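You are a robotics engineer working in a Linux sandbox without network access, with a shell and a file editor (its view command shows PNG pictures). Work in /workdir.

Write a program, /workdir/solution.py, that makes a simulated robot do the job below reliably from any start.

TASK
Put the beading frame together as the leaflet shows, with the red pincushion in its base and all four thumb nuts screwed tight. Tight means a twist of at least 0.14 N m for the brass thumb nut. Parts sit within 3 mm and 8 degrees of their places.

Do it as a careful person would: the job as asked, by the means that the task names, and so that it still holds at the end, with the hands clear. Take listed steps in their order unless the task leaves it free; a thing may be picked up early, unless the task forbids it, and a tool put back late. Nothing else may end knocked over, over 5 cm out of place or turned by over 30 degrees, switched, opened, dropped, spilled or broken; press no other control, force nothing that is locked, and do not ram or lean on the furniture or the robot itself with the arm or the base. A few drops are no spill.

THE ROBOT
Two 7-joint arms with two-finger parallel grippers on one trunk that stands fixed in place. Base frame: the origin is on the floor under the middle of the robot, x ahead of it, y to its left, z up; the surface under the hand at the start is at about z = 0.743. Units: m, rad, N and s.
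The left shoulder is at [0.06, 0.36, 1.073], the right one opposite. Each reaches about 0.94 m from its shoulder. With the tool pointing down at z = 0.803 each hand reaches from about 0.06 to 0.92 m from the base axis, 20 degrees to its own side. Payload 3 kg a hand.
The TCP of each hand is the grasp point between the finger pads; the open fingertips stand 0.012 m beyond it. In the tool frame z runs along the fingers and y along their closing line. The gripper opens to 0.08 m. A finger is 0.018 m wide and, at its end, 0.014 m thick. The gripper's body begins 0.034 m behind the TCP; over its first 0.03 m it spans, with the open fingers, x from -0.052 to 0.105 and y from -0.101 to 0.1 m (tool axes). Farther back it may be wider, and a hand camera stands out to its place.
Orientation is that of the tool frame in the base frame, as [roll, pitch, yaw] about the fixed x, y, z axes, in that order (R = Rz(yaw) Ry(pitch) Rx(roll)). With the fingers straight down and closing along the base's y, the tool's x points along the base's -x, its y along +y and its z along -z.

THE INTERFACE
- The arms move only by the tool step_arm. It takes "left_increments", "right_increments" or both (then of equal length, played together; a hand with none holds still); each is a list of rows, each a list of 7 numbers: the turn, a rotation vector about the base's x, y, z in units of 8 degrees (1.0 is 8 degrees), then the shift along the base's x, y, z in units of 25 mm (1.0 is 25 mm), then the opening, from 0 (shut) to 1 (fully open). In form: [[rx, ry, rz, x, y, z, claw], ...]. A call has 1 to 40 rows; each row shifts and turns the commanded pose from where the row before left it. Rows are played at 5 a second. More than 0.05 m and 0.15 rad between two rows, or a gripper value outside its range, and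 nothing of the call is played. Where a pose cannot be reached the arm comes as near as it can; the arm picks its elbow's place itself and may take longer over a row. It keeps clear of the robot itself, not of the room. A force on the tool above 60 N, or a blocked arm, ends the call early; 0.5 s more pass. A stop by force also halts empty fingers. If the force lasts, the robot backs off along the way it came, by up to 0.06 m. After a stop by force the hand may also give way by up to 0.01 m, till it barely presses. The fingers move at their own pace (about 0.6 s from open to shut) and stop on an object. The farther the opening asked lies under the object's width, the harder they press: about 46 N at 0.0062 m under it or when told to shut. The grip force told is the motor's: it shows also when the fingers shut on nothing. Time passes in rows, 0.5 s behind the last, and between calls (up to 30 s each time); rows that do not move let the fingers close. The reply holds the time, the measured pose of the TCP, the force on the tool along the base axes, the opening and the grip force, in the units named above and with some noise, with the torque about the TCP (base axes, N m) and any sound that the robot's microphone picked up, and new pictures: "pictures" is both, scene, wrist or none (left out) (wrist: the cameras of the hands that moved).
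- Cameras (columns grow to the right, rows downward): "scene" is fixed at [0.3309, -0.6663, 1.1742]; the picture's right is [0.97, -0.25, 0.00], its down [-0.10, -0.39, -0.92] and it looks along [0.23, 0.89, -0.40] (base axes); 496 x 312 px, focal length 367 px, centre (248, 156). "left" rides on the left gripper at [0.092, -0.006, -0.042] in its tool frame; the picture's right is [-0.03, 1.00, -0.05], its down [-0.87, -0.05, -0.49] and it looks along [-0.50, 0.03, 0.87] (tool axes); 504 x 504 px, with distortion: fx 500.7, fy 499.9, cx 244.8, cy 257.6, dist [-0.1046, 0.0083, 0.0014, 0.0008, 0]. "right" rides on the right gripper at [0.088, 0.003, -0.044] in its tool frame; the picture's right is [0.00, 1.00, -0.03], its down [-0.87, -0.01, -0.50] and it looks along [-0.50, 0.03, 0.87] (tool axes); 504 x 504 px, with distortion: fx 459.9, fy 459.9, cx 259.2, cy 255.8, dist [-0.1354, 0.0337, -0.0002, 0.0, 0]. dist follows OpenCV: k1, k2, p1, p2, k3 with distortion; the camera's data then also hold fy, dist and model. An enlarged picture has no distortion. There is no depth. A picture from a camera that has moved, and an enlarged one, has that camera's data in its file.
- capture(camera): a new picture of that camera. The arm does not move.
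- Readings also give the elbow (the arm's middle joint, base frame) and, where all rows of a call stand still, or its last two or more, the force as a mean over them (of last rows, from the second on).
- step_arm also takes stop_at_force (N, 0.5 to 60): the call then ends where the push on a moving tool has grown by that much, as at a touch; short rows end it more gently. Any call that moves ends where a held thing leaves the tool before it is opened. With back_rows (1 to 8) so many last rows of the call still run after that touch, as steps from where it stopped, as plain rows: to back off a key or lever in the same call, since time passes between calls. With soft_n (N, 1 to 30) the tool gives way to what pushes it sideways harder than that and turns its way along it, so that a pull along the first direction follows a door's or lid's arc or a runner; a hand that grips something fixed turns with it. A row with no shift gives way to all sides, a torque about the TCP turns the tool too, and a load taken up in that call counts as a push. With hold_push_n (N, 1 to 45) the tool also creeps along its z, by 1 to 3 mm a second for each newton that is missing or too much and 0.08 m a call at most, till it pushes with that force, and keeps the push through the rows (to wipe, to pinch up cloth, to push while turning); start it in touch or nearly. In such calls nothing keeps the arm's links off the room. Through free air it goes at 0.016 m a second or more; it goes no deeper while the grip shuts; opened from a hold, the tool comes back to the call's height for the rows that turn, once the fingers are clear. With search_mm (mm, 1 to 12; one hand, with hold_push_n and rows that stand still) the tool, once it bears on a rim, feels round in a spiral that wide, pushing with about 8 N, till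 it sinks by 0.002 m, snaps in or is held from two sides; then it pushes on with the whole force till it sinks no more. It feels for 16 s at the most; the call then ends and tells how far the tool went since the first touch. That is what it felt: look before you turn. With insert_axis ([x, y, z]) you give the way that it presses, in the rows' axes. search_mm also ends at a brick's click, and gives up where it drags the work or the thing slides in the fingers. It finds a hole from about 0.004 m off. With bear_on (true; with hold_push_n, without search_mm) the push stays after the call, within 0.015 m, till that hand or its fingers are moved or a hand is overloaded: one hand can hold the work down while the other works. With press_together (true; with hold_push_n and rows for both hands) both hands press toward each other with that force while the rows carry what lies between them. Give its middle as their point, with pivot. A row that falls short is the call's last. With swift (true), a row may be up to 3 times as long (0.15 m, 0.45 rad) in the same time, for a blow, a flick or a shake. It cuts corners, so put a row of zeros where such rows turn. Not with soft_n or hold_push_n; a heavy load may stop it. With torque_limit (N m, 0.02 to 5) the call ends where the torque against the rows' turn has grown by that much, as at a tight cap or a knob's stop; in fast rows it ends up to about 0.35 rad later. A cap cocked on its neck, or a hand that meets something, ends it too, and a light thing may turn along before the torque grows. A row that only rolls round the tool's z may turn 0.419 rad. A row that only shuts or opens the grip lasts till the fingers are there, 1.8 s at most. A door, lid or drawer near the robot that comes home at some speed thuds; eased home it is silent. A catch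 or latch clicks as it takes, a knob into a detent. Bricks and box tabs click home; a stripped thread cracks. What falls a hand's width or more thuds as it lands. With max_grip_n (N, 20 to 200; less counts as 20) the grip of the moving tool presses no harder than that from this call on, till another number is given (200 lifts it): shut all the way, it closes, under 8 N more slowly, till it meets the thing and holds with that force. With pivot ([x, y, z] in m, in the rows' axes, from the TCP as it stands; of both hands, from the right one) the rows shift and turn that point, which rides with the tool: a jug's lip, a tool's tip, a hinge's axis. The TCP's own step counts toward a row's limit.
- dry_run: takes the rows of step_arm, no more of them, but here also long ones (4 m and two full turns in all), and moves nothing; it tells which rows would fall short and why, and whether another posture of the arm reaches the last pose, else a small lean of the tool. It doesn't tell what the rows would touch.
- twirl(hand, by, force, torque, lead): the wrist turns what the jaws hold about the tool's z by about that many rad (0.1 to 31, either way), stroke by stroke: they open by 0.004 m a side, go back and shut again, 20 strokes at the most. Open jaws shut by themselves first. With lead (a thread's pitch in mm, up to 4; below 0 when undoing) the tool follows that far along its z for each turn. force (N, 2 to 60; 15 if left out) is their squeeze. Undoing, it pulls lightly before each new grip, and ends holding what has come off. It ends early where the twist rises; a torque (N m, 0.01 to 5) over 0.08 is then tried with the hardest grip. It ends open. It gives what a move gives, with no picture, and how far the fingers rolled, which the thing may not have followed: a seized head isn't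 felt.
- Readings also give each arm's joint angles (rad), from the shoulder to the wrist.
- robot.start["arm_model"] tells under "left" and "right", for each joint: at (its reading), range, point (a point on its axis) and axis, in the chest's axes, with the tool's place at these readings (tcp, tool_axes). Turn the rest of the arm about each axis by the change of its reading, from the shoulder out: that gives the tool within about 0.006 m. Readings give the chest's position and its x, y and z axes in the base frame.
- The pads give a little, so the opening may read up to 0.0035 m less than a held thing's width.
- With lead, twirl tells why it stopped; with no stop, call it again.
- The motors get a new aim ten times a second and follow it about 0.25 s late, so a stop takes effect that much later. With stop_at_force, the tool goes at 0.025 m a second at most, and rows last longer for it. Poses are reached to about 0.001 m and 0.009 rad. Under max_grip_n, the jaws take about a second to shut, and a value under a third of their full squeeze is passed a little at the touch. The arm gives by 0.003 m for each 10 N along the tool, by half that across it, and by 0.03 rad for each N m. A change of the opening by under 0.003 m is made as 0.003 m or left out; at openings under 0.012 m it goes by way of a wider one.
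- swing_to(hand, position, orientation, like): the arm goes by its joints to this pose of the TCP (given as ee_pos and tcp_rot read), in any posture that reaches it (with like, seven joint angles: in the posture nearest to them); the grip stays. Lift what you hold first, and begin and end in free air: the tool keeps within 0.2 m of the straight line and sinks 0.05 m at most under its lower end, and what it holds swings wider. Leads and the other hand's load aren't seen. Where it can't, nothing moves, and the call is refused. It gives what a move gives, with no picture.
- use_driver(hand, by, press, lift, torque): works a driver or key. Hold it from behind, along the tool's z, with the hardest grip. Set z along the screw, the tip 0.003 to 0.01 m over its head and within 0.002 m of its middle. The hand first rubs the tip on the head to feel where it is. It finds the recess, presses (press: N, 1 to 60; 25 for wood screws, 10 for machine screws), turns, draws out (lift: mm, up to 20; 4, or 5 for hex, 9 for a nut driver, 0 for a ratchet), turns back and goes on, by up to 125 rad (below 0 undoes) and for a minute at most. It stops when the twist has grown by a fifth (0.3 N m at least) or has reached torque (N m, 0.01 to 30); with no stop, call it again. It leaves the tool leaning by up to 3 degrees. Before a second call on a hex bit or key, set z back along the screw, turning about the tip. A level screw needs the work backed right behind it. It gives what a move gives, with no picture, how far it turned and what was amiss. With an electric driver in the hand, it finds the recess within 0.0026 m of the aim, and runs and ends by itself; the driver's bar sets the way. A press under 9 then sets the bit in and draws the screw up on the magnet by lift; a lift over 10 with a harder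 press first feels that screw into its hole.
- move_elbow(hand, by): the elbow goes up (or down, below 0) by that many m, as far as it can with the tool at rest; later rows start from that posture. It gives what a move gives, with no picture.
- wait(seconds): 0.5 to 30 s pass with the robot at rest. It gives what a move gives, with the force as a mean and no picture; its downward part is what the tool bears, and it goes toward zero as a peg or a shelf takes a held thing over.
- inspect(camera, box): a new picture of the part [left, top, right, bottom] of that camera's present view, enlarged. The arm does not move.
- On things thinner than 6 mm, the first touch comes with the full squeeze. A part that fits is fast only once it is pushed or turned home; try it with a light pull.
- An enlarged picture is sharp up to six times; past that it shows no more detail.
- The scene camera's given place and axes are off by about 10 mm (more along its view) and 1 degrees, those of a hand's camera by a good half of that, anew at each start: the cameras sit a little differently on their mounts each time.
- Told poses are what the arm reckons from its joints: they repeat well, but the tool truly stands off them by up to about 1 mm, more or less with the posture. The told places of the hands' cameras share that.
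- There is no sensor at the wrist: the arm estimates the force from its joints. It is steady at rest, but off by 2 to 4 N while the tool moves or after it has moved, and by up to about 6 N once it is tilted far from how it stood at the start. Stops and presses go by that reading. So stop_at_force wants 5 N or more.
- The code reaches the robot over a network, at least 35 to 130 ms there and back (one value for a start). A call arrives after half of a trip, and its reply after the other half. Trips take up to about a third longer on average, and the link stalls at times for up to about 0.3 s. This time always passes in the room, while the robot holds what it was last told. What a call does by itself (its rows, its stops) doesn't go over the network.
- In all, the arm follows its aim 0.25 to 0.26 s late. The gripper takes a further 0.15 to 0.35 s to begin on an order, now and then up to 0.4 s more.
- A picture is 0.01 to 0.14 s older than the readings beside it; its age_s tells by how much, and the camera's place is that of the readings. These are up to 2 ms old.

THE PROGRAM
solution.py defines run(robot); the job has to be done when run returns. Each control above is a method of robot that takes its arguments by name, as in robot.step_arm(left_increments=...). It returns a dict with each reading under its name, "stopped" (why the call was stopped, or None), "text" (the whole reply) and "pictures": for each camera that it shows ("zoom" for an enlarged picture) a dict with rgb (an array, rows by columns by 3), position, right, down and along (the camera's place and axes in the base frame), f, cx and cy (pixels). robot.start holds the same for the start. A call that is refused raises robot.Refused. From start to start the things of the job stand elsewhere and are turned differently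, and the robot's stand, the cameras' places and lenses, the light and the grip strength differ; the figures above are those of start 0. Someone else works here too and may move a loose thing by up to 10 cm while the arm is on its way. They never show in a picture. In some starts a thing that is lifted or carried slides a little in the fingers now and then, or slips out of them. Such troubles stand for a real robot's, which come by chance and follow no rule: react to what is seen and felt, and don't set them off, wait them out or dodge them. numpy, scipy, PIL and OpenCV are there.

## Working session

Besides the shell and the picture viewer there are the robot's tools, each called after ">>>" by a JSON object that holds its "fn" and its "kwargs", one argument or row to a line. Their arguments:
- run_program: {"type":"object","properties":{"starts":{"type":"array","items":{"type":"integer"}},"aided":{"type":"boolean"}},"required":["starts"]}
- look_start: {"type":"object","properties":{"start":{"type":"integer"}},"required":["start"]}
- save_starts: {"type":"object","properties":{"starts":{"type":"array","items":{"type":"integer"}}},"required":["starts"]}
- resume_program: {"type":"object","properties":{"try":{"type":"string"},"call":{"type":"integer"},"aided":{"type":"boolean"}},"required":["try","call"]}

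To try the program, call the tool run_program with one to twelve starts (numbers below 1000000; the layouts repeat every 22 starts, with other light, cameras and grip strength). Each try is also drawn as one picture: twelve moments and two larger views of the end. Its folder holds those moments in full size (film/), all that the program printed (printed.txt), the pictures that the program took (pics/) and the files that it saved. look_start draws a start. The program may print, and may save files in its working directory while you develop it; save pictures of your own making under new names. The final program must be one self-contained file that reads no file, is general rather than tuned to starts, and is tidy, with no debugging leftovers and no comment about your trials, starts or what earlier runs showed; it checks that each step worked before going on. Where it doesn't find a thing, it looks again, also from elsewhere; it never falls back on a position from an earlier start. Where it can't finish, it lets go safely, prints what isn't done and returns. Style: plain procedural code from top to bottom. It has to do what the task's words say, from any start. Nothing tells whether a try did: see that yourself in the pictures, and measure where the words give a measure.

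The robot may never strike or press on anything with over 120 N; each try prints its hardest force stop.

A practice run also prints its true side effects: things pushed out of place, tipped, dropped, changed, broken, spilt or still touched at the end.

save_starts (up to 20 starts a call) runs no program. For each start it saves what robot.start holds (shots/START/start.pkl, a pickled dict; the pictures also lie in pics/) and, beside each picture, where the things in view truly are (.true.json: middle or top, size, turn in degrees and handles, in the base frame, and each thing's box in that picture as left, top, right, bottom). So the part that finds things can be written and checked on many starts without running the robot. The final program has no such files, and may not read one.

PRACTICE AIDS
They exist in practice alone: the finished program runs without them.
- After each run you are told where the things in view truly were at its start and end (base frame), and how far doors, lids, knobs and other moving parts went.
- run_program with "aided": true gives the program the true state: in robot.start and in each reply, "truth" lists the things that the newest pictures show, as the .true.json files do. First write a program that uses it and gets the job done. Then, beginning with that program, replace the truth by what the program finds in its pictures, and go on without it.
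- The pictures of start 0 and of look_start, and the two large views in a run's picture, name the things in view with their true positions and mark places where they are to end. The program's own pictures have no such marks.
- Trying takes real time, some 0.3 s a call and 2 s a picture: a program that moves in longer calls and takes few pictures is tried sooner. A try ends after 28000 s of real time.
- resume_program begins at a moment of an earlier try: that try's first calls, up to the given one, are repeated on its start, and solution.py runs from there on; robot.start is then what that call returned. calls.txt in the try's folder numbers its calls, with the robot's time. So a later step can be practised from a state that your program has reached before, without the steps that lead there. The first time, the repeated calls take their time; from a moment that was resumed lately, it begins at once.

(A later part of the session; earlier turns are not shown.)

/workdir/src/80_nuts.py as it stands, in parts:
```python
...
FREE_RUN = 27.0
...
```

```bash
cd /workdir && cat src/65_plan.py
```

```text
# ---------------------------------------------------------------- choosing hand, grasp and stopovers

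# Per kind, in millimetres and degrees: the width between the pads, the points to hold, how far the TCP may
# stay short of them, the greatest lean about the closing line, and the turns about the part's length.
HOLDS = {
    "cushion": (43, [(0, 0, 19)], [2], 180, [0]),
    "leg": (20, [(0, 0, 48)], [3, 7, 10], 120, [0]),
    "slat": (24, [(x, 0, 0) for x in (-36, -18, 0, 18, 36)], [3, 8.5], 45, [0, -90, 90]),
    "roller": (22, [(x, 0, 0) for x in (-52, -30, 0, 30, 52)], [3], 45, np.arange(-90, 91, 7.5)),
    "nut": (26, [(0, 0, 5.5), (0, 0, -5.5)], [2, 4.5], 180, [0]),
}
# The turns from upright in which a part may be set down on the way, and in which it then comes to rest.
STOPOVERS = {"cushion": [(67, 67), (90, 67)], "leg": [(0, 0), (90, 90)], "slat": [(0, 0), (63, 0)],
             "roller": [(0, 0), (40, 40)], "nut": [(0, 0), (22.5, 0), (90, 90), (105, 90), (180, 180)]}
HOPELESS = 50.0
THREAD_LENGTH = 0.006


def symmetries(kind):
    spins = turn(np.arange(FOLDS[kind])[:, None] * -2 * np.pi / FOLDS[kind] * Z)
    return pose(rot=np.concatenate([spins, spins @ turn(np.pi * X)]) if kind in ("slat", "roller") else spins)


def list_grasps(job, kind):
    """The tool's poses in the part's frame, the widths that the fingers meet there, and what speaks against each."""
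    width, points, shorts, lean, rolls = HOLDS[kind]
    grasps = []
    for point, short, pitch, roll in itertools.product(points, shorts, np.arange(-lean, lean + 1, 7.5), rolls):
        rot = turn(roll * DEG * X) @ turn(pitch * DEG * Y) @ DOWN
        tool = pose((np.multiply(point, job["scale"]) - short * rot[:, 2]) * MM, rot)
        if distance_to(job["shapes"][kind]["solids"], apply(tool, PALM)).min() > (0.012 if kind in ("slat", "roller") else 0.002):
            grasps.append((tool, (10 if kind == "slat" and roll else width) * MM * job["scale"], 0.04 * short + 0.02 * abs(point[0])))
    return [np.array(column) for column in zip(*grasps)]


def finger_costs(tools, widths, maps, floor):
    """What speaks against lowering the open fingers at each tool pose, and the opening that suits it best."""
    costs, spares = [], np.array([0.014, 0.009, 0.005])
    shut = finger_points(0.0)
    sides = np.sign(finger_points(1.0)) * Y
    for spare in spares:
        fingers = apply(tools, shut + sides * (widths + spare)[:, None, None] / 2)
        cost = 30 * (0.014 - spare) + HOPELESS * (fingers[..., 2].min(-1) < floor)
        cost += 20 * (room_under(fingers, maps["parts"]) < 0).mean(-1) + 3 * (room_under(fingers, maps["near parts"]) < 0).mean(-1)
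        if "close" in maps:
            cost += 4 * np.clip(-room_under(fingers, maps["close"]["heights"], maps["close"]) / 0.005, 0, 1).mean(-1)
        costs.append(cost)
    return np.min(costs, axis=0), widths + spares[np.argmin(costs, axis=0)]


def tool_costs(hand, tools, widths, maps, floor):
    """What speaks against each tool pose, and the opening to go with it."""
    costs, openings = np.full((2, *tools.shape[:-2]), HOPELESS)
    able = (tools[..., 2, 2] < -0.17) & (abs(tools[..., 2, 1]) < 0.72)
    able[able] = strain(hand, tools[able]) < 1
    tools = tools[able]
    palm = apply(tools, PALM)
    widths, floor = (np.broadcast_to(values, able.shape)[able] for values in (widths, floor))
    cost, openings[able] = finger_costs(tools, widths, maps, floor)
    cost += 1.5 * (1 + tools[:, 2, 2]) + 0.3 * length(tools[:, :2, 2]) + 1.5 * abs(tools[:, 2, 1]) + 0.8 * strain(hand, tools) ** 2
    for room, wanted, steep in ((room_under(palm, maps["near parts"]), 0.003, 0.002), (room_under(palm, maps["things"]), 0.015, 0.02),
                                (room_under(arm_points(hand, tools), maps["arm"]), 0.025, 0.02)):
        cost += (np.maximum(wanted - room.min(-1), 0) / steep) ** 2
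    costs[able] = np.where(cost < 6, cost, HOPELESS)
    return costs, openings


def grasp_table(job, kind, frame, maps):
    """Tool poses (copy, grasp) on a part at that pose, with their costs and openings (hand, copy, grasp)."""
    grasps, widths, dislike = job["grasps"][kind]
    tools = frame @ symmetries(kind)[:, None] @ grasps
    floor = apply(frame, job["shapes"][kind]["points"])[:, 2].min()
    if kind in ("slat", "roller"):
        # There is room under these on the legs, and between the rails of their tray.
        floor = floor - (0.03 if floor > job["table"] + 0.07 else 0.008 * (abs(grasps[:, 0, 3]) < 0.024))
    floor = np.maximum(floor, job["table"]) + 0.5 * MM
    costs, openings = np.swapaxes([tool_costs(hand, tools, widths, maps, floor) for hand in HANDS], 0, 1)
    return tools, costs + dislike, openings


def free_spots(job, kind, maps):
    """A few bare places in front of the work where a part can be set down for a new grasp."""
    bare = np.maximum(maps["parts"], job["things"])[::5, ::5] < job["table"] + 0.008
    room, places = ndimage.distance_transform_edt(bare) * 5 * MAP["cell"], cell_places(MAP)[::5, ::5]
    ahead = max(0.46, job["base"][0, 3] - 0.24)
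    unfit = (room < length(job["shapes"][kind]["points"][:, :2]).max() + 0.025) | (places[..., 0] < ahead - 0.07)
    misfits = [length(places - (ahead, aside)) + 1.5 * np.maximum(0.13 - room, 0) + 10 * unfit for aside in (0, -0.22, 0.22)]
    return [at_height(places.reshape(-1, 2)[misfit.argmin()], job["table"]) for misfit in misfits if misfit.min() < 10]


def list_stopovers(job, kind, maps):
    """Poses for setting a part down, the poses it then rests in, and the costs (hand, grasp) at both."""
    stopovers = []
    for spot, (set_down, rest) in itertools.product(free_spots(job, kind, maps), STOPOVERS[kind]):
        for heading in np.arange(0, 360 / (FOLDS[kind] if set_down % 180 == 0 else 1), 45):
            frames = [resting(job["shapes"][kind], turn(heading * DEG * Z) @ turn(tilt * DEG * X), spot) for tilt in (set_down, rest)]
            costs = [grasp_table(job, kind, frame, maps)[1].min(1) for frame in frames[:1 + (set_down != rest)]]
            stopovers.append((*frames, costs[0] + 2.5 + 0.5 * (set_down != rest), costs[-1]))
    return stopovers


def stroke_lengths(costs):
    """For how many further steps of clockwise turn each grasp of a nut (hand, copy, grasp) stays possible."""
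    return np.cumprod([np.roll(costs < 4, -step, axis=1) for step in range(17)], axis=0).sum(0) - 1


def entry_frame(job, seat):
    """Where a part is let go: in its seat or, for a nut, at the start of the thread."""
    return shifted(seat_frame(job, seat), THREAD_LENGTH * Z * (seat["kind"] == "nut"))


def seat_costs(job, seat):
    costs = grasp_table(job, seat["kind"], entry_frame(job, seat), job["maps"])[1]
    return (costs + 3 / np.maximum(stroke_lengths(costs), 0.5) if seat["kind"] == "nut" else costs).min(1)


def best_move(job, part, seat, maps, onward):
    """The cheapest way to take the part to one of the onward places (costs, pose to set down in, pose at rest)."""
    tools, costs, openings = grasp_table(job, part["kind"], part["frame"], maps)
    for failed in part.get("failed", ()):
        costs += 2.5 * np.exp(-length(np.cross(tools[..., :3, 1], failed[:3, 1])) / 0.4 - length(place_of(tools) - place_of(failed)) / 0.02)
    totals = costs.min(1) + np.array([option[0] for option in onward])
    option, hand, grasp = np.unravel_index(totals.argmin(), totals.shape)
    copy = costs[hand, :, grasp].argmin()
    return {"cost": totals.min(), "part": part, "seat": seat, "hand": HANDS[hand], "tool": tools[copy, grasp],
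            "opening": openings[hand, copy, grasp], "width": job["grasps"][part["kind"]][1][grasp],
            "stopover": onward[option][1:], "onward": onward}


def loss_by_waiting(job, part, stage):
    """How much harder the part will be to grasp once the first kinds of parts, that many, are in their seats."""
    kinds = list(COUNTS)[:stage]
    then = [other for other in job["loose"] + assembled(job) if other["kind"] not in kinds]
    then += [{"kind": seat["kind"], "frame": seat_frame(job, seat)} for seat in job["seats"] if seat["kind"] in kinds]
    now, later = (grasp_table(job, part["kind"], part["frame"], obstacles(job, part, parts))[1].min() for parts in (None, then))
    return np.clip(later - now, 0, 4)


def plan_clearing(job):
    """A move that sets aside a part which the growing frame would shut in, or None."""
    for part in job["loose"]:
        if part["kind"] in ("slat", "roller", "nut") and loss_by_waiting(job, part, list(COUNTS).index(part["kind"])) > 1.8:
            stopovers = [(putting, down, rest) for down, rest, putting, _ in list_stopovers(job, part["kind"], job["maps"])]
            if stopovers and (plan := best_move(job, part, None, obstacles(job, part), stopovers))["cost"] < HOPELESS:
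                return plan
    return None


def plan_move(job, parts, seats):
    """Which of the parts to take next, toward which of the seats, and how. Far seats come first."""
    kind = seats[0]["kind"]
    around = [obstacles(job, part) for part in parts]
    goals = [[(seat_costs(job, seat),)] for seat in seats]
    urgency = [loss_by_waiting(job, part, list(COUNTS).index(kind) + 1) for part in parts]
    for with_stopovers in (False, True):
        stopovers, plans = list_stopovers(job, kind, job["maps"]) if with_stopovers else [], []
        for seat, goal in zip(seats, goals):
            onward = goal
            for _ in range(3):
                later = np.min([option[0] for option in onward], axis=0)
                onward = goal + [(putting + (taking + later).min(), down, rest) for down, rest, putting, taking in stopovers]
            plans.append([best_move(job, part, seat, maps, onward) for part, maps in zip(parts, around)])
        costs = np.array([[plan["cost"] for plan in row] for row in plans])
        order = costs + 1 - urgency - 40 * np.array([seat_frame(job, seat)[:1, 3] for seat in seats]) * (kind in ("leg", "roller"))
        order[linear_sum_assignment(np.minimum(costs, 6))] -= 1
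        row, column = np.unravel_index(order.argmin(), order.shape)
        if costs[row, column] < 3.5 and costs.min(1).max() < HOPELESS:
            break
    return plans[row][column]




def plan_next(job, parts, seats):
    """The next move. A roller seat that is too far is reached by taking a seated roller anew, with a slanted hand."""
    plan = plan_move(job, parts, seats)
    seated = [part for part in assembled(job) if part["kind"] == seats[0]["kind"] == "roller"]
    if plan["cost"] >= HOPELESS and seated:
        return min(plan, plan_move(job, seated, seats), key=lambda option: min(option["cost"], HOPELESS))
    return plan
```

```bash
cd /workdir && cat src/70_act.py
```

```text
# ---------------------------------------------------------------- keeping track of the parts

SEEN = 0.3


def part_points(job, part, margin=0.008):
    """The corners of a box round the part."""
    points = job["shapes"][part["kind"]]["points"]
    return apply(part["frame"], grid(*zip(points.min(0) - margin, points.max(0) + margin)))


def covers_near(job, place, but=None):
    """The other parts that may hide something at the place."""
    return [(job["shapes"][part["kind"]]["solids"], part["frame"]) for part in assembled(job)[1:]
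            if part["kind"] != but and distance_to(job["shapes"][part["kind"]]["solids"], apply(inverse(part["frame"]), place)) < 0.05]


def wanted(job, kind):
    """How many parts of that kind should be lying about."""
    return sum(seat["kind"] == kind and not seat["filled"] for seat in job["seats"]) - bool(job["held"] and job["held"]["kind"] == kind)


def take_stock(job, views, corner, size):
    """Replaces what was known about the base and the loose parts in that region by what the pictures show."""
    def covered(part):
        place = middle_of(job, part)
        return np.all(abs(place[:2] - corner - np.divide(size, 2)) < np.divide(size, 2) - 0.03) and len(views_of(views, place)) > 1

    sightings = search(job, views, ["base"] + [kind for kind in COUNTS if wanted(job, kind)], corner, size)
    bases = [found["frame"] for found in sightings if found["kind"] == "base" and found["score"] > 0.35
             and length(place_of(found["frame"]) - place_of(job["base"])) < 0.15]
    if bases and covered(assembled(job)[0]):
        spin = wrap(turn_vector(rot_of(bases[0]) @ rot_of(job["base"]).T)[2], np.pi)
        job["base"] = pose(at_height(place_of(bases[0]), job["base"][2, 3]), turn(spin * Z) @ rot_of(job["base"]))
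    known = [part for part in job["loose"] if not covered(part)]
    fresh = distinct(job, [found for found in sightings if found["kind"] != "base" and found["score"] > SEEN], assembled(job) + known)
    fresh = [{**found, "frame": levelled(job, found["kind"], found["frame"])} for found in fresh
             if sum(kind == found["kind"] and length(middle_of(job, found) - place) < 0.015 for kind, place in job["mistaken"]) < 2]
    ranked = sorted(known + fresh, key=lambda part: -part["score"])
    job["loose"] = [part for kind in COUNTS for part in [part for part in ranked if part["kind"] == kind][:wanted(job, kind)]]
    for part in job["loose"]:
        unmap(job, part)
    job["maps"] = obstacles(job)


def look_over_table(job, views):
    map_things(job, views)
    take_stock(job, views, (0.22, -0.7), (0.8, 1.6))


def look_over(job, hand, place):
    """Looks again at everything round the place."""
    park(job, OTHER[hand])
    region = at_height(place, job["table"] + 0.02) + grid((-0.15, 0, 0.15), (-0.15, 0, 0.15), [0])
    take_stock(job, look_at(job, hand, [region], rot_of(job["aim"][hand]), 4, nearest=0.4), place[:2] - 0.256, (0.512, 0.512))


def doubt(job, hand, part, why):
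    """Looks again round a part that is not as it seemed. A sighting that misleads twice is ignored from then on."""
    job["mistaken"].append((part["kind"], middle_of(job, part)))
    look_over(job, hand, middle_of(job, part))
    raise RuntimeError(f"the {part['kind']} {why}")


# ---------------------------------------------------------------- taking a part

def way_out(tool):
    """The steepest direction in which the open fingers slide off a part."""
    return unit(Z - tool[2, 1] * tool[:3, 1])


def raised(hand, tool, by):
    return within_reach(hand, shifted(tool, way_out(tool) * by))


def study(job, plan):
    """Looks closely at the part that is to be taken. Gives the plan for its exact pose."""
    part, hand, kind = plan["part"], plan["hand"], plan["part"]["kind"]
    middle, low = middle_of(job, part), kind == "nut" or part["frame"][2, 2] < 0.9
    views = look_at(job, hand, [part_points(job, part, 0.03 if kind == "nut" else 0.012)], rot_of(plan["tool"]), 3,
                    nearest=0.26 if kind in ("slat", "roller") else 0.18)
    frame, score = examine(job, views, kind, part["frame"])
    if score < SEEN + 0.1 * (kind in ("slat", "roller")):
        doubt(job, hand, part, "is not where it was seen")
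    part["frame"] = frame
    job["maps"], maps = obstacles(job), obstacles(job, part)
    if low and kind not in ("slat", "roller"):
        maps["close"] = measure_relief(views, new_area(middle[:2] - 0.06, (0.12, 0.12), 1.5 * MM), job["table"], 0.045)
    return best_move(job, part, plan["seat"], maps, [(costs + HOPELESS * (np.array(HANDS) != hand)[:, None], *poses)
                                                     for costs, *poses in plan["onward"]])


def take(job, plan):
    hand, part, kind = plan["hand"], plan["part"], plan["part"]["kind"]
    if plan["cost"] >= HOPELESS:
        doubt(job, HANDS[int(part["frame"][1, 3] < 0)], part, "cannot be brought to its place")
    park(job, OTHER[hand])
    set_opening(job, hand, FULL_OPENING)
    plan = study(job, plan)
    if plan["cost"] >= HOPELESS:
        raise RuntimeError(f"the {kind} lies otherwise than it seemed")
    tool = plan["tool"]
    job["opening"][hand] = plan["opening"]
    travel(job, hand, raised(hand, tool, 0.06))
    frame, score = fit([picture(job, hand, part_points(job, part))], job["shapes"][kind], part["frame"], (3, 2, 1, 1), [0.01] * 3 + [0.002] * 3)
    if score < 0.6 * SEEN or length(place_of(frame) - place_of(part["frame"])) > 0.004:
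        look_over(job, hand, place_of(tool))
        raise RuntimeError(f"the {kind} has moved")
    part.setdefault("failed", []).append(tool)
    if settle(job, hand, raised(hand, tool, 0.024), 0.6 * MM, stop_at_force=10) or move(job, hand, tool, stop_at_force=10):
        if job["aim"][hand][2, 3] - tool[2, 3] > 0.003:
            move(job, hand, raised(hand, tool, 0.06))
            raise RuntimeError(f"something kept the fingers from the {kind}")
        move(job, hand, shifted(job["aim"][hand], 0.5 * MM * Z))
    set_opening(job, hand, 0.0, max_grip_n=20 if kind == "cushion" else 200)
    width = job["now"][hand + "_grip_width"]
    if not -(0.02 if kind == "cushion" else 0.0045) < width - plan["width"] < 0.002:
        set_opening(job, hand, plan["opening"])
        move(job, hand, raised(hand, tool, 0.06))
        raise RuntimeError(f"the fingers did not close on the {kind} as they should")
    job["loose"] = [other for other in job["loose"] if other is not part]
    part.get("seat", {}).update(filled=False, done=False)
    job["held"] = {"hand": hand, "kind": kind, "width": width, "frame": squared(job, kind, inverse(tool_pose(job, hand)) @ part["frame"]),
                   "seat": plan["seat"], "stopover": plan["stopover"], "tries": 0}
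    job["maps"] = obstacles(job)
    follow(job, hand, within_reach(hand, shifted(tool, np.outer((0.004, 0.01, 0.018, 0.03, 0.045, 0.06), Z))))
    check_hold(job)


def squared(job, kind, frame):
    """A part's pose in the tool after the closing fingers have centred it and turned it to lie against them."""
    rot, middle = rot_of(frame), job["shapes"][kind]["solids"][0][1]
    if kind in ("leg", "slat"):
        side = rot[:, abs(rot[1]).argmax()]
        rot = turn(turn_between(side, np.sign(side[1]) * Y)) @ rot
    elif kind != "cushion":
        axis = rot[:, 0 if kind == "roller" else 2]
        rot = turn(turn_between(axis, unit(axis * [1, 0, 1]))) @ rot
    return pose(apply(frame, middle) * [1, 0, 1] - rot @ middle, rot)


def fit_hold(job, view, tool, kind, frame):
    """A held part's pose in a picture. It has most likely sunk between the pads, but may also have turned."""
    shape, up = job["shapes"][kind], way_out(tool)
    pivot = inverse(frame) @ pose(place_of(tool), np.c_[np.cross(tool[:3, 1], up), tool[:3, 1], up])
    if kind == "roller":
        pivot[1:3, 3] = 0
    if kind == "cushion":
        across, squeeze = pivot[:3, 1], 0.9 - job["held"]["width"] / (HOLDS[kind][0] * MM * job["scale"])
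        shape = {**shape, "points": shape["points"] - squeeze * np.outer(shape["points"] @ across, across),
                 "solids": [(form, middle, half * [1 - squeeze, 1 - squeeze, 1]) for form, middle, half in shape["solids"]]}
    roll = 0.05 if kind == "roller" else 0.003
    trials = [(change, (2, 2, 1.5, 1.3), (roll, 0.002, 0.005, 0.0001, 0.0006, 0.002), 5 * abs(change[5]))
              for change in grid([0], [0], [0], [0], [0], np.arange(2.5, -11, -2.5) * MM)]
    trials += [(change, (5, 4, 3, 2, 1.5, 1.3), (4 * roll, 0.1, 0.005, 0.001, 0.0006, 0.003), 0.13)
               for change in grid((-0.25, 0, 0.25) if kind == "roller" else [0], (-0.15, 0, 0.15), [0], [0], [0], (0, -0.004))]
    found = [(*fit([view], shape, nudged(frame @ pivot, change) @ inverse(pivot), reaches, slack, pivot=pivot), doubt)
             for change, reaches, slack, doubt in trials]
    return max(found, key=lambda result: result[1] - result[2])[:2]


def check_hold(job):
    """Measures how the part sits in the fingers, since it may have slid."""
    held, hand = job["held"], job["held"]["hand"]
    view = picture(job, hand, part_points(job, {**held, "frame": tool_pose(job, hand) @ held["frame"]}, 0.005), of_load=True)
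    tool = tool_pose(job, hand)
    held["frame"] = inverse(tool) @ fit_hold(job, view, tool, held["kind"], tool @ held["frame"])[0]


# ---------------------------------------------------------------- setting a part down

# How far above its seat a part first meets its socket or stud, in millimetres.
ENTRY = {"cushion": 15, "leg": 16, "slat": 28, "roller": 18, "nut": 0}


def carrying_poses(job, target):
    """The tool poses that would bring the held part to the target or a pose like it, and their costs."""
    held = job["held"]
    tools = target @ symmetries(held["kind"]) @ inverse(held["frame"])
    costs = tool_costs(held["hand"], tools, held["width"], job["maps"], job["table"] - 2 * MM)[0]
    if held["kind"] == "nut" and not held["stopover"]:
        costs = costs + 3 / np.maximum(stroke_lengths(costs[None])[0], 0.5)
    return tools, costs + 0.05 * length(turn_vector(rot_of(tools) @ rot_of(job["aim"][held["hand"]]).T))


def carrying_pose(job, target):
    tools, costs = carrying_poses(job, target)
    if costs.min() >= HOPELESS:
        raise RuntimeError(f"the {job['held']['kind']} cannot be brought there as it is held")
    return tools[costs.argmin()]


def let_go(job):
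    held, hand = job["held"], job["held"]["hand"]
    job["held"] = None
    set_opening(job, hand, HOLDS[held["kind"]][0] * MM * job["scale"] + 0.009)
    follow(job, hand, [raised(hand, job["aim"][hand], by) for by in (0, 0.008, 0.02, 0.04, 0.06)])


def legs_under(job, seat):
    """The seats of the legs whose studs go through the part in that seat."""
    return [other for other in job["seats"] if other["kind"] == "leg" and distance_to(
        job["shapes"][seat["kind"]]["solids"], apply(inverse(seat["local"]), at_height(place_of(other["local"]), seat["local"][2, 3]))) < 0]


def measure_seat(job, hand, seat, rot):
    """The exact pose for the part in that seat, from close pictures of its socket or its studs."""
    frame, scale = seat_frame(job, seat), job["scale"]
    box = grid(*[(-0.02, 0.02)] * 3)
    if seat["kind"] in ("cushion", "leg"):
        views = look_at(job, hand, [place_of(frame) + box * [1, 1, 0.2]], rot, 2)
        base, score = fit(views, rims_only(job["shapes"]["base"]), job["base"], (5, 3, 2, 1, 0.7, 0.5),
                          (1e-6, 1e-6, 0.003, 0.004, 0.004, 0.002), pivot=seat["local"])
        found = base @ seat["local"]
    else:
        legs = [seat_frame(job, leg) for leg in legs_under(job, seat)]
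        views = look_at(job, hand, [apply(leg, 0.075 * scale * Z) + box for leg in legs], rot, 2, nearest=0.08 + 0.07 * len(legs))
        tips, scores = zip(*(measure_stud(job, views[index::len(legs)], leg) for index, leg in enumerate(legs)))
        spin = wrap(turn_between(frame[:3, 0], (tips[-1] - tips[0]) * [1, 1, 0])[2], np.pi)
        found, score = pose(np.mean(tips, axis=0) + (seat["local"][2, 3] - STUD_TIP * scale) * Z, turn(spin * Z) @ rot_of(frame)), min(scores)
    if score < 0.8 * SEEN:
        look_over(job, hand, place_of(job["base"]))
        raise RuntimeError(f"the place for the {seat['kind']} is not where it was")
    return found


def measure_stud(job, views, leg):
    """The tip of a leg's stud, and how plainly the pictures show it with what is round it."""
    tip = pose(STUD_TIP * job["scale"] * Z)
    covers = covers_near(job, place_of(leg @ tip), but="leg")
    rollers = [part["frame"] for part in assembled(job) if part["kind"] == "roller" and length(place_of(part["frame"] - leg)[:2]) < 0.11]
    shape, guess = (job["shapes"]["roller"], rollers[0]) if rollers else (job["shapes"]["leg"], leg)
    found, score = fit(views, shape, guess, (5, 4, 3, 2, 1, 0.7), [0.02] * 3 + [0.004, 0.004, 0.002], () if rollers else covers, inverse(guess) @ leg @ tip)
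    leg = shifted(leg, apply(found @ inverse(guess), place_of(leg @ tip)) - place_of(leg @ tip))
    stud = only(job["shapes"]["leg"], job["shapes"]["leg"]["points"][:, 2] > 0.062 * job["scale"])
    return place_of(fit(views, stud, leg, (1.5, 1, 0.7, 0.5), [0.01] * 3 + [0.001] * 3, covers, tip)[0] @ tip), score


def lower(job, hand, tool, entry):
    """Lowers the held part till it bears, feeling for the way in if it stops short. Gives what is left to go."""
    if not settle(job, hand, shifted(tool, (entry + 0.004) * Z), stop_at_force=8):
        move(job, hand, shifted(tool, -0.01 * Z), stop_at_force=8)
    if entry and 0.005 < job["aim"][hand][2, 3] - tool[2, 3] < entry + 0.008:
        follow(job, hand, [job["aim"][hand]] * 4, hold_push_n=8, search_mm=4, insert_axis=[0, 0, -1])
    return tool_pose(job, hand)[2, 3] - tool[2, 3]


def mount(job):
    """Puts the held part into its seat and makes sure that it sits there."""
    held = job["held"]
    hand, kind, seat = held["hand"], held["kind"], held["seat"]
    lift, entry = THREAD_LENGTH * Z * (kind == "nut"), ENTRY[kind] * MM * job["scale"]
    target = shifted(measure_seat(job, hand, seat, rot_of(carrying_pose(job, entry_frame(job, seat)))), lift)
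    travel(job, hand, within_reach(hand, shifted(carrying_pose(job, target), (entry + 0.025) * Z)))
    check_hold(job)
    tool = carrying_pose(job, target)
    if lower(job, hand, tool, entry) > 0.006:
        move(job, hand, within_reach(hand, shifted(tool, (entry + 0.03) * Z)))
        raise RuntimeError(f"the {kind} did not go home")
    if kind == "nut":
        seat["turned"] = start_thread(job, target)
    let_go(job)
    seat.update(filled=True, done=kind != "nut")
    job["maps"] = obstacles(job)
    if kind != "nut":
        check_seat(job, hand, seat)


def check_seat(job, hand, seat):
    part = seated_part(job, seat)
    views = look_at(job, hand, [part_points(job, part)], rot_of(job["aim"][hand]), 2, nearest=0.26 if part["kind"] in ("slat", "roller") else 0.17)
    frame, score = fit(views, job["shapes"][part["kind"]], part["frame"], (5, 4, 3, 2, 1, 0.7), SLACK[part["kind"]])
    off = inverse(part["frame"]) @ frame
    if score < 0.8 * SEEN or length(place_of(off)) > 0.005 or off[2, 2] < np.cos(10 * DEG):
        give_up_seat(job, seat)


def give_up_seat(job, seat):
    seat.update(filled=False, done=False)
    job.update(last_seen=place_of(seat_frame(job, seat)), searches=0)
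    raise RuntimeError(f"the {seat['kind']} does not sit in its place")


def set_aside(job):
    """Sets the held part down on a bare place of the table, from where it can be taken anew."""
    held = job["held"]
    hand, kind = held["hand"], held["kind"]
    if not held["stopover"] or carrying_poses(job, held["stopover"][0])[1].min() >= HOPELESS:
        held["stopover"] = min((option[:2] for option in list_stopovers(job, kind, job["maps"])),
                               key=lambda poses: carrying_poses(job, poses[0])[1].min() - poses[1][2, 2])
    down, rest = held["stopover"]
    travel(job, hand, shifted(carrying_pose(job, down), 0.035 * Z))
    check_hold(job)
    move(job, hand, shifted(carrying_pose(job, down), 0.02 * Z))
    move(job, hand, shifted(job["aim"][hand], -0.026 * Z), stop_at_force=7)
    let_go(job)
    job["loose"].append({"kind": kind, "frame": rest, "score": 0.6})
    job["maps"] = obstacles(job)
```

```bash
cd /workdir && cat src/80_nuts.py src/90_main.py dev/log.py dev/run1.py; cat tmp/lib.py tmp/ed.py tmp/brief.sh tmp/lg.sh tmp/det.py
```

```text
# ---------------------------------------------------------------- screwing the nuts down

PITCH = 1 * MM
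# A nut runs freely for more than this many radians before it meets the roller.
FREE_RUN = 27.0
TIGHT = 0.14
STROKE_STEP = 2 * np.pi / FOLDS["nut"]


def spun(tool, centre, angles):
    """The tool's poses after turns by those angles, clockwise from above, round the centre."""
    return pose(centre, turn(-np.reshape(angles, (-1, 1)) * Z)) @ pose(-centre) @ tool


def in_steps(start, end, step):
    return np.linspace(start, end, int(abs(end - start) / step) + 2)[1:]


def start_thread(job, target):
    """Turns the held nut onto the stud that it touches, with a light push. Gives the angle."""
    hand = job["held"]["hand"]
    tools, costs = carrying_poses(job, target)
    able = np.roll(costs < HOPELESS, -costs.argmin())
    angles = in_steps(0, min(np.cumprod(able).sum() - 1, 14) * STROKE_STEP, 0.08)
    tool = shifted(tools[costs.argmin()], (job["aim"][hand][2, 3] - tools[costs.argmin(), 2, 3] - 1.2 * MM) * Z)
    follow(job, hand, shifted(spun(tool, place_of(target), angles), -np.outer(angles / (2 * np.pi) * PITCH, Z)), exact=False, max_grip_n=20)
    return angles[-1]


def plan_stroke(job, hand, seated):
    """The cost, the first tool pose and the angle of the best stroke, with the fingertips just above the roller."""
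    rots = turn(np.arange(-60, 61, 7.5)[:, None] * DEG * Y) @ DOWN
    grasps = pose(-0.003 * rots[:, :, 2], rots)
    grasps = shifted(grasps, -apply(grasps, finger_points(0.0))[..., 2:].min(1) * Z)
    tools = seated @ symmetries("nut")[:, None] @ grasps
    costs = tool_costs(hand, tools, HOLDS["nut"][0] * MM, obstacles(job, {"kind": "nut", "frame": seated}), job["table"])[0]
    steps = stroke_lengths(costs[None])[0]
    totals = costs + np.take_along_axis(costs, (np.arange(len(costs))[:, None] + steps) % len(costs), 0) + 30 / np.maximum(steps, 0.5)
    best = np.unravel_index(totals.argmin(), totals.shape)
    return totals[best], tools[best], steps[best] * STROKE_STEP


def measure_nut(job, hand, seat, rot):
    """The pose that the nut on that stud has once it is down, and how far above that it is now."""
    views = look_at(job, hand, [part_points(job, seated_part(job, seat), 0.02)], rot, 2, nearest=0.15)
    tip, score = measure_stud(job, views, seat_frame(job, legs_under(job, seat)[0]))
    if score < 0.8 * SEEN:
        look_over(job, hand, place_of(job["base"]))
        raise RuntimeError("the frame is not where it was")
    seated = tip + (seat["local"][2, 3] - STUD_TIP * job["scale"]) * Z
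    frame, score = max((fit(views, job["shapes"]["nut"], pose(seated + gap * Z), (3, 2, 1.5, 1, 1), SLACK["nut"])
                        for gap in (0, THREAD_LENGTH / 2, THREAD_LENGTH)), key=lambda found: found[1])
    if score < SEEN or length(place_of(frame)[:2] - seated[:2]) > 0.004:
        give_up_seat(job, seat)
    return pose(at_height(place_of(frame), seated[2])), frame[2, 3] - seated[2]


def make_stroke(job, hand, tool, centre, stroke, step):
    """Grips the nut, turns it and lets go. Gives the angle, and the twist that the fingers were relieved of."""
    opening, width = job["opening"][hand], HOLDS["nut"][0] * MM * job["scale"]
    settle(job, hand, tool, 0.7 * MM)
    try:
        set_opening(job, hand, 0.0, max_grip_n=200)
        if abs(job["now"][hand + "_grip_width"] - width) > 0.005:
            raise RuntimeError("the fingers did not close on the nut as they should")
        follow(job, hand, spun(tool, centre, in_steps(0, stroke, step)), torque_limit=0.45)
        twist = job["now"][hand + "_torque"][2]
    finally:
        set_opening(job, hand, opening)
    angle = wrap(-turn_vector(rot_of(job["aim"][hand]) @ rot_of(tool).T)[2] - 2.5) + 2.5
    return angle, twist - job["now"][hand + "_torque"][2]


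def is_tight(twists):
    """Whether the nut has stood well over the twist asked for twice, or that twist on average four times running."""
    return (len(twists) >= 2 and min(twists[-2:]) > 1.5 * TIGHT
            or len(twists) >= 4 and np.mean(twists[-4:]) > 1.1 * TIGHT and min(twists[-4:]) > 0.6 * TIGHT)


def tighten(job, seat):
    """Runs a started nut down in long strokes, then turns it in slow ones till it is tight."""
    plans = {hand: plan_stroke(job, hand, seat_frame(job, seat)) for hand in HANDS}
    hand = min(HANDS, key=lambda hand: plans[hand][0] + 0.8 * parked(job, hand))
    park(job, OTHER[hand])
    seated, _ = measure_nut(job, hand, seat, rot_of(plans[hand][1]))
    cost, tool, stroke = plan_stroke(job, hand, seated)
    if cost >= HOPELESS:
        raise RuntimeError("there is no room to turn the nut")
    job["opening"][hand] = HOLDS["nut"][0] * MM * job["scale"] + 0.01
    travel(job, hand, raised(hand, tool, 0.03))
    centre, quick = place_of(seated), 0.38 if tool[2, 2] < -0.9999 else 0.135
    twists, angle, limit = [], 0.0, max(seat["turned"], FREE_RUN) + 24
    try:
        if move(job, hand, tool, stop_at_force=10):
            raise RuntimeError("something kept the fingers from the nut")
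        while not is_tight(twists) and seat["turned"] < limit:
            if angle:
                follow(job, hand, spun(tool, centre, in_steps(angle, 0, quick)), exact=False)
            resisting = bool(twists) and twists[-1] > 0.8 * TIGHT
            angle, twist = make_stroke(job, hand, tool, centre, min(stroke, 1.2) if resisting else stroke,
                                       0.07 if resisting else quick if seat["turned"] < FREE_RUN else 0.135)
            twists.append(twist)
            seat["turned"] += max(angle, 0.5)
    finally:
        move(job, hand, raised(hand, job["aim"][hand], 0.05), exact=False)
    gap = measure_nut(job, hand, seat, rot_of(job["aim"][hand]))[1]
    if not is_tight(twists) and gap > THREAD_LENGTH * 0.7:
        give_up_seat(job, seat)
    if not is_tight(twists) or gap > 0.002:
        raise RuntimeError("the nut is not down and tight")
    seat["done"] = True




# ---------------------------------------------------------------- the job

SEARCH_PLACES = np.array([(0, 0, 0), (-0.22, 0, 0), (-0.2, -0.3, 0), (0.08, -0.3, 0), (-0.2, 0.3, 0), (0.08, 0.3, 0)])


def list_seats(scale):
    """The places of the parts on the base, in the order of the leaflet."""
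    corners = list(itertools.product((-95, 95), (-65, 65)))
    places = ([("cushion", 0, 0, 0, 0)] + [("leg", x, y, 0, 0) for x, y in corners] + [("slat", x, 0, 65, 90) for x in (-95, 95)]
              + [("roller", 0, y, 76, 0) for y in (-65, 65)] + [("nut", x, y, 89, 0) for x, y in corners])
    return [{"kind": kind, "local": pose(np.multiply(place, scale * MM), turn(heading * DEG * Z)), "filled": False, "done": False}
            for kind, *place, heading in places]


def get_to_know(job):
    """Finds the base, calibrates the cameras on it, and finds the parts and what stands round them."""
    for hand in HANDS:
        move(job, hand, within_reach(hand, shifted(job["aim"][hand], Z * (1.16 - job["aim"][hand][2, 3]))))
    views, base = survey(job)
    if base is None:
        raise RuntimeError("the base is not to be seen")
    closer = []
    for hand in ("right", "left"):
        park(job, OTHER[hand])
        closer += views_round_base(job, hand, base)
    if not calibrate(job, views + closer, base):
        raise RuntimeError("the cameras could not be calibrated on the base")
    job.update(seats=list_seats(job["scale"]), loose=[], mistaken=[], searches=0, last_seen=place_of(job["base"]),
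               grasps={kind: list_grasps(job, kind) for kind in COUNTS})
    look_over_table(job, views)


def seek(job):
    """Looks for missing parts: where one was last seen, then over the whole table, then closely round the base."""
    count = job["searches"]
    job["searches"] += 1
    if count == 1:
        return look_over_table(job, survey(job)[0])
    place = job["last_seen"] if count in (0, 2) else place_of(job["base"]) + SEARCH_PLACES[(count - 3) % len(SEARCH_PLACES)]
    return look_over(job, "left" if place[1] > (0.25 if count == 2 else 0) else "right", place)


def next_step(job):
    if "maps" not in job:
        return get_to_know(job)
    if held := job["held"]:
        held["tries"] += 1
        fits = not held["stopover"] and carrying_poses(job, entry_frame(job, held["seat"]))[1].min() < HOPELESS
        return mount(job) if fits and held["tries"] <= 3 else set_aside(job)
    undone = [seat for seat in job["seats"] if not seat["done"]]
    if started := [seat for seat in undone if seat["filled"]]:
        return tighten(job, started[0])
    seats = [seat for seat in undone if seat["kind"] == undone[0]["kind"]]
    parts = [part for part in job["loose"] if part["kind"] == undone[0]["kind"]]
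    if len(parts) < len(seats) and job["searches"] < (3 if parts else 3 + len(SEARCH_PLACES)):
        return seek(job)
    if not parts:
        raise RuntimeError(f"a {undone[0]['kind']} is nowhere to be seen")
    return take(job, (len(undone) == len(job["seats"]) - 1 and plan_clearing(job)) or plan_next(job, parts, seats))


def left_to_do(job):
    return [seat["kind"] for seat in job.get("seats") or list_seats(1.0) if not seat["done"]]


def run(robot):
    job, troubles = new_job(robot), 0
    for _ in range(150):
        if not left_to_do(job) or troubles >= 25:
            break
        try:
            next_step(job)
        except (RuntimeError, robot.Refused) as trouble:
            print(f"Trouble: {trouble}.")
            troubles += 1
    for step, *arguments in [(set_aside,)] * bool(job["held"]) + [(park, hand) for hand in HANDS]:
        try:
            step(job, *arguments)
        except (RuntimeError, robot.Refused) as trouble:
            print(f"Trouble: {trouble}.")
    print(f"Not done: {', '.join(left_to_do(job))}." if left_to_do(job) else "The frame is together and its four nuts are tight.")




import pickle,time as _t,os as _os
np.set_printoptions(precision=1,suppress=True,linewidth=250)
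_LOG=open('log.txt','w');_DET=open('detail.txt','w');_N=[0];_V=open('views.seq','wb');_T0=_t.time();_TR={}
_NM={'cushion':'red pincushion','leg':'frame leg','slat':'side slat','roller':'taped roller','nut':'brass thumb nut'}
def log(*a):
    print(_N[0],*a,file=_LOG,flush=True);print('##',*a,file=_DET,flush=True)
def _d(a,b):
    return '%s %s'%((place_of(b)-place_of(a))*1e3,turn_vector(rot_of(b)@rot_of(a).T)/DEG)
_call=call
def call(job,control,**k):
    r=_call(job,control,**k);_N[0]+=1
    h=k.get('hand') or k.get('camera') or ('left' if 'left_increments' in k else 'right' if 'right_increments' in k else job.get('_h','left'));job['_h']=h
    ex=[l for l in r['text'].split('\n') if not l.startswith(('left_','right_','chest','left joints','right joints','clock','stops so far'))]
    if control!='inspect' and (control!='wait' or ex): print(_N[0],job['now'].get('clock'),control[:5],h[0],{a:(len(b) if 'incr' in a else b) for a,b in k.items()},np.array(job['now'][h+'_ee_pos'])*1e3,'F',job['now'][h+'_wrist_force'],'T',job['now'][h+'_torque'],'w',job['now'][h+'_grip_width'],ex,file=_DET,flush=True)
    for l in ex:
        if control!='inspect' and not any(s in l for s in('as much as was asked','so far','arm can: row 1','torque grew')): log('   !',l[:150])
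    return r
_picture=picture
def picture(job,hand,*a,**k):
    v=_picture(job,hand,*a,**k);v['n']=_N[0];v['tool']=tool_pose(job,hand);v['truth']=job['now'].get('truth');v['held']=job['held'] and dict(job['held'])
    pickle.dump({k:(cv2.imencode('.png',x)[1] if k=='rgb' else np.packbits(x>0) if k=='open' else x) for k,x in v.items()},_V);_V.flush()
    return v
def _wrap(name,after):
    f=globals()[name]
    def g(*a,**k):
        pre=a[0]['held']['frame'] if name=='check_hold' else None
        r=f(*a,**k);after(r if pre is None else pre,*a,**k);return r
    globals()[name]=g
_F=[None]
def _fit(r,*a,**k): _F.append(r);del _F[:-30]
_wrap('fit',_fit)
_wrap('examine',lambda r,job,v,kind,g:log('  examine',kind,(place_of(r[0])-place_of(g))*1e3,'tilt %.0f'%(np.arccos(np.clip(r[0][2,2],-1,1))/DEG),'%.2f'%r[1]))
_wrap('study',lambda p,*a:log('TAKE',p['part']['kind'],p['hand'],place_of(p['tool'])*1e3,'cost %.1f tilt %.0f open %.0f'%(p['cost'],np.arccos(min(1,-p['tool'][2,2]))/DEG,p['opening']*1e3),'stopover' if p['stopover'] else ''))
_wrap('check_hold',lambda pre,job:log('  hold',_d(pre,job['held']['frame']),'%.2f'%_TR['h'],'w',job['now'][job['held']['hand']+'_grip_width']))
_wrap('measure_seat',lambda r,job,h,seat,rot:log('  seat',place_of(r)*1e3,_d(seat_frame(job,seat),r),'%.2f %.2f'%(_F[-2][1],_F[-1][1]),'tilt %.0f'%(np.arccos(min(1,-rot[2,2]))/DEG)))
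_wrap('settle',lambda r,job,h,tool,*a,**k:print('   settled',r,_d(tool,tool_pose(job,h)),file=_DET))
_wrap('lower',lambda r,job,h,tool,e:log('  lower',_d(tool,tool_pose(job,h))))
_wrap('check_seat',lambda r,job,h,seat:log('  sits',_d(seat_frame(job,seat),_F[-1][0]),'%.2f'%_F[-1][1],'t',job['now']['clock'],'real %.0f'%(_t.time()-_T0)))
_wrap('take_stock',lambda r,job,*a:log('stock',place_of(job['base'])*1e3,'%.4f'%job['scale'],[(p['kind'][0],round(p['score']*100)) for p in job['loose']]))
_wrap('fit_hold',lambda r,*a:_TR.update(h=r[1]))
_wrap('start_thread',lambda r,*a:log('  started %.1f'%r))
_wrap('measure_nut',lambda r,job,h,seat,rot:log('  nut',h,(place_of(r[0])-place_of(seat_frame(job,seat)))*1e3,'gap %.1f turned %.1f tilt %.0f'%(r[1]*1e3,seat['turned'],np.arccos(min(1,-rot[2,2]))/DEG),_TR.pop('r',''),'t',job['now']['clock'],'real %.0f'%(_t.time()-_T0)))
_wrap('make_stroke',lambda r,*a:_TR.update(r=_TR.get('r','')+' %.1f:%.0f'%(r[0],r[1]*100)))
def _save(job,name):
    pickle.dump({k:v for k,v in job.items() if k not in('robot','maps','shapes')}|{'things':np.float16(job.get('things',0))},open(name,'wb'))
def _restore(robot,path):
    job=pickle.load(open(path,'rb'));job['robot']=robot;job['now'].update(robot.start);job['things']=np.float32(job['things'])
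    job['shapes']={k:make_shape(d,job['scale'],True) for k,d in DRAWINGS.items()};job['grasps']={k:list_grasps(job,k) for k in COUNTS};job['maps']=obstacles(job);_N[0]=int(path.split('ck')[-1][:-4]);return job

_next=next_step;_run=run
def next_step(job):
    try: _next(job)
    except Exception as e:
        log('TROUBLE',repr(e));_TR['bad']=_TR.get('bad',0)+1
        if _TR['bad']>=9: raise KeyError('too many')
        raise
    finally: _save(job,f'ck{_N[0]}.pkl')
def print(*a,**k):
    import builtins
    builtins.print(*a,**k) if k else None if a[0].startswith('Trouble') else (log(*a),builtins.print(*a))
def run(robot):
    try: _run(robot)
    except Exception:
        import traceback;log(traceback.format_exc()[-500:])
    import resource;log('peak MB',resource.getrusage(resource.RUSAGE_SELF).ru_maxrss//1024,'cpu %.0f'%_t.process_time())
import glob,pickle,sys,time,os
sys.path.insert(0,'/workdir/tmp')
from mont import mont
for _f in sorted(glob.glob('/workdir/src/*.py')): exec(compile(open(_f).read(),_f,'exec'))
np.set_printoptions(precision=3,suppress=True,linewidth=200)
def load(s,name='data.pkl'): return pickle.load(open(sorted(glob.glob(f'/workdir/runs/*_start{s}/{name}'))[-1],'rb'))
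def bgr(v): return v['rgb'][...,::-1].copy()
def overlay(v,items,k=1):
    im=cv2.resize(bgr(v),None,fx=k,fy=k,interpolation=cv2.INTER_CUBIC)
    for sh,f in items:
        P=visible_edges(sh,f,place_of(v['frame']))[0]
        for q in project(v,P):
            if abs(q).max()<2000: cv2.circle(im,tuple((((q+.5)*k-.5)*16).astype(int).tolist()),14,(0,255,0),-1,cv2.LINE_AA,4)
    return im
def paramfit(groups,draw,p,reaches=(2,1.5,1,1,.6,.6)):
    p=np.array(p,float)
    for reach in reaches:
        A=[];b=[];w=[]
        for gi,g in enumerate(groups):
            views,f,s=g;sh=make_shape(draw(p+1e-4),s);D=[(make_shape(draw(p+1e-4+1e-6*e),s)['points']-sh['points'])/1e-9 for e in np.eye(len(p))]
            for v,P,N,off,pl,px in collect_edges(views,sh,f,reach*MM):
                idx=length(apply(inverse(f),P)[:,None]-sh['points']).argmin(1)
                r=np.zeros((len(P),len(p)+6*len(groups)));r[:,:len(p)]=np.array([dot(rotate(f,d[idx]),N) for d in D]).T
                r[:,len(p)+6*gi:len(p)+6*gi+6]=motion_rows(P,N,f);A.append(r);b.append(off);w.append(pl)
        st=robust_step(np.vstack(A),np.concatenate(b),np.concatenate(w),.3*reach*MM,np.r_[[.002]*len(p),np.tile([.03]*3+[.002]*3,len(groups))],0)
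        p+=st[:len(p)]*1e3
        for gi,g in enumerate(groups): g[1]=nudged(g[1],st[len(p)+6*gi:len(p)+6*gi+6])
    return p
def data(S):
    D=load(S);job=D['job']
    for v in D['survey']+D['cal']+[v for n in D['near'] for v in n[2]]: v['frame']=v['told']@job['mount_error'][v['hand']];job['held']=None;job['now']={h+'_grip_width':.08 for h in HANDS};v['open']=open_pixels(job,v['hand'],v,v['frame']@inverse(camera_in_tool(job,v['hand'])))
    job['shapes']={k:make_shape(d,job['scale'],True) for k,d in DRAWINGS.items()}
    return D,job
def heat(H,top=.31): return cv2.applyColorMap(np.uint8(np.clip(np.sqrt(np.maximum(H,0)/top),0,1)*255),cv2.COLORMAP_TURBO)
def ortho(views,z,cell=.005):
    P=cell_places(new_area((.1,-.85),(1.1,1.9),cell));A=[]
    for v in views:
        px=project(v,at_height(P,z));a=sample(bgr(v).astype(np.float32),px);a[~in_picture(v,px)]=np.nan;A.append(a)
    import warnings;warnings.simplefilter('ignore')
    return np.uint8(np.nan_to_num(np.nanmedian(A,0)))
NAMES={'cushion':'red pincushion','leg':'frame leg','slat':'side slat','roller':'taped roller','nut':'brass thumb nut'}
TC={'cushion':9,'leg':36,'slat':0,'roller':0,'nut':0}
def terr(job,truth,p):
    c=apply(p['frame'],Z*TC[p['kind']]*MM*job['scale']);d=[length(c-t['centre']) for t in truth[NAMES[p['kind']]]]
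    return int(np.argmin(d)),min(d)*1e3
def run_dir(R): return glob.glob(f'/workdir/runs/{R}')[0]
def views(R,a=0,b=1e9):
    V=[]
    if os.path.exists(run_dir(R)+'/views.pkl'): V=pickle.load(open(run_dir(R)+'/views.pkl','rb'))
    else:
        F=open(run_dir(R)+'/views.seq','rb')
        while F.peek(1): V.append(pickle.load(F))
    V=[v for v in V if a<=v['n']<=b]
    for v in V:
        v['rgb']=cv2.imdecode(v['rgb'],1);h,w=v['rgb'].shape[:2];v['open']=np.float32(np.unpackbits(v['open'])[:h*w].reshape(h,w))
    return {v['n']:v for v in V}
def ck(R,n=None,maps=False):
    L=sorted(int(p.split('ck')[-1][:-4]) for p in glob.glob(run_dir(R)+'/ck*.pkl'));n=max(k for k in L if n is None or k<=n)
    job=pickle.load(open(run_dir(R)+f'/ck{n}.pkl','rb'));job['things']=np.float32(job['things'])
    job['shapes']={k:make_shape(d,job['scale'],maps) for k,d in DRAWINGS.items()}
    if maps: job['grasps']={k:list_grasps(job,k) for k in COUNTS};job['maps']=obstacles(job)
    return job
def label(im,t):
    im=im.copy();cv2.putText(im,str(t),(5,25),0,.9,(0,255,255),2);return im
def tr(v,kind): return [t for t in (v['truth'] or []) if t['name']==NAMES[kind]]
def crop(v,c,half=.06,size=300,im=None):
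    p=project(v,np.array(c));r=int(half*v['f']/length(c-place_of(v['frame'])))
    return cv2.resize(cv2.getRectSubPix(bgr(v) if im is None else im,(2*r,2*r),tuple(map(float,p))),(size,size),interpolation=cv2.INTER_CUBIC)
def sub(f,a,b):
    f='/workdir/'+f if not f.startswith('/') else f
    s=open(f).read();assert s.count(a)==1,(f,a,s.count(a));open(f,'w').write(s.replace(a,b))
def subfn(f,name,new):
    import re
    f='/workdir/'+f
    s=open(f).read();m=re.search(r'^def '+name+r'\(.*?(?=^\S|\Z)',s,re.S|re.M);assert m,name
    open(f,'w').write(s[:m.start()]+(new.strip('\n')+'\n\n\n' if new.strip() else '')+s[m.end():])
#!/bin/bash
cd /workdir/runs; R=${1:-$(ls | tail -1 | cut -d_ -f1)}
for d in ${R}_*; do echo "== $d $(grep -o 'real [0-9]*' $d/log.txt | tail -1)"; grep -E "TROUBLE|heard|first touch|Error|peak|done|together|stopover" $d/log.txt | sed 's/RuntimeError//;s/  */ /g;s/\[ /[/g;s/, approached as far as the arm can//' | cut -c1-150; done
#!/bin/bash
# lg.sh RUN a b [width]
awk -v a=$2 -v b=$3 '$1>=a && $1<=b' /workdir/runs/$1/log.txt | sed "s/RuntimeError//;s/  */ /g;s/\[ /[/g;s/ \]/]/g;s/('\(.\)', \([0-9]*\)),\?/\1\2/g;s/ t [0-9.]* real [0-9]*//" | grep -v -E "so far|as far as the arm can: row 1$|examine cushion.* 0\.[01].$" | cut -c1-${4:-170}
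import sys,re,glob
R,a,b=sys.argv[1],int(sys.argv[2]),int(sys.argv[3]);on=False
for l in open(f'/workdir/runs/{R}/detail.txt'):
    m=re.match(r'(\d+) ',l)
    if m: on=a<=int(m[1])<=b
    if on and not l.startswith(('   settled','##    !')):
        l=re.sub(r"'(left|right)_increments': ",'',l).replace('step_ ','').replace("'",'').replace('torque_limit','tq').replace('stop_at_force','sf').replace('max_grip_n','g').replace(' []','').replace(',','')
        l=re.sub(r'; the commanded.*','',l);l=re.sub(r'\((left|right) hand\): ','',l);l=re.sub(r'T \[\S+ \S+ (\S+)\]',r'Tz \1',l)
        print(re.sub(r' +',' ',l).replace('[ ','[').strip()[:170])
```

```bash
cd /workdir
tmp/lg.sh 021_start7 100 200; cat tmp/c3.py; cat tmp/q3.py | head -30
```

```text
106 examine cushion [-1.3 0.5 4.6] tilt 0 0.66
106 TAKE cushion right [831.3 -318.6 772.7] cost 1.6 tilt 30 open 56 
125 examine cushion [-13.1 10.8 7.5] tilt 65 0.47
125 stock [818.2 20.8 761.1] 0.9740 [c47 l60 l60 l59 l58 s74 s73 r75 r73 n72 n66 n53 n52]
125 TROUBLE ('the cushion has moved')
137 examine cushion [0.1 0.2 0.3] tilt 66 0.42
137 TAKE cushion right [880.9 -353.4 759.] cost 6.9 tilt 24 open 56 stopover
147 hold [-0.5 -0.2 -1.2] [-0. 0. -0.] 0.49 w 0.0318
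152 hold [0. -0.1 0.4] [0. -0. -0.] 0.50 w 0.0317
170 examine cushion [0.6 0.1 -0.4] tilt 69 0.22
188 examine cushion [-11.1 -12.7 8.6] tilt 69 0.28
188 stock [818.2 20.8 761.1] 0.9740 [l60 l60 l59 l58 s74 s73 r75 r73 n55 n53 n52 n42]
188 TROUBLE ('the cushion is not where it was seen')
from lib import *
import lib
src=open('/workdir/src/55_find.py').read();i=src.index('def red_match');exec(src[i:src.index('def colour_match')].replace('red_match','iou').replace('float(np.clip((both / either - 0.35) / 0.35, 0, 1))','both/either'))
ims=[]
def go(S,job,L,c):
        t0=time.time()
        R=search(job,L,['cushion'],*(((0.22,-0.7),(0.8,1.6)) if len(L)>5 else (c[:2]-.2,(.512,.512))))
        print(S,len(L),'%.1fs'%(time.time()-t0),len(R),' | '.join('%.2f iou%.2f t%d e%.1f'%(r['score'],iou(views_of(L,place_of(r['frame']),4),job['shapes']['cushion'],r['frame']),np.arccos(r['frame'][2,2].clip(-1,1))/DEG,length(apply(r['frame'],Z*.009)-c)*1e3) for r in R[:3]))
for S,sets in((1,[[110,113,116,119],range(135,172)]),(6,[[110,113,118,121],range(137,168),[227,230,233,236]]),(8,[[134,137,140,143],range(156,184)]),(15,[[124,127,130,133],range(147,187),[257,260,264,268]])):
    V=views(f'017_start{S}');job=ck(f'017_start{S}')
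    t=[tr(v,'cushion')[0] for v in V.values() if tr(v,'cushion')][-1];c=np.array(t['centre'])
    for ns in sets: go(S,job,[V[n] for n in ns if n in V],c)
for p in glob.glob('/workdir/tmp/L*.pkl'):
    S=int(p.split('L')[-1][:-4]);D,job=data(S);go(S,job,D['survey'],np.array(D['truth']['red pincushion'][0]['centre']))
import re,sys
for R in sys.argv[1:]:
    out=[]
    for l in open(f'/workdir/runs/{R}/detail.txt'):
        m=re.match(r"(\d+) (\S+) step_ (\w) (\{.*?\}).*F \[(.*?)\] T \[(.*?)\] w (\S+)",l)
        if m and 'torque_limit' in m[4]:
            k=eval(m[4]);s=re.search(r'stopped in row (\d+)',l)
            out.append('%s%s/%d'%('' if k['torque_limit']>.4 else '*',s[1] if s else '-',list(k.values())[0]))
        elif 'nut ' in l and 'gap' in l and out: print(R,' '.join(out));out=[]
    if out: print(R,' '.join(out))
```

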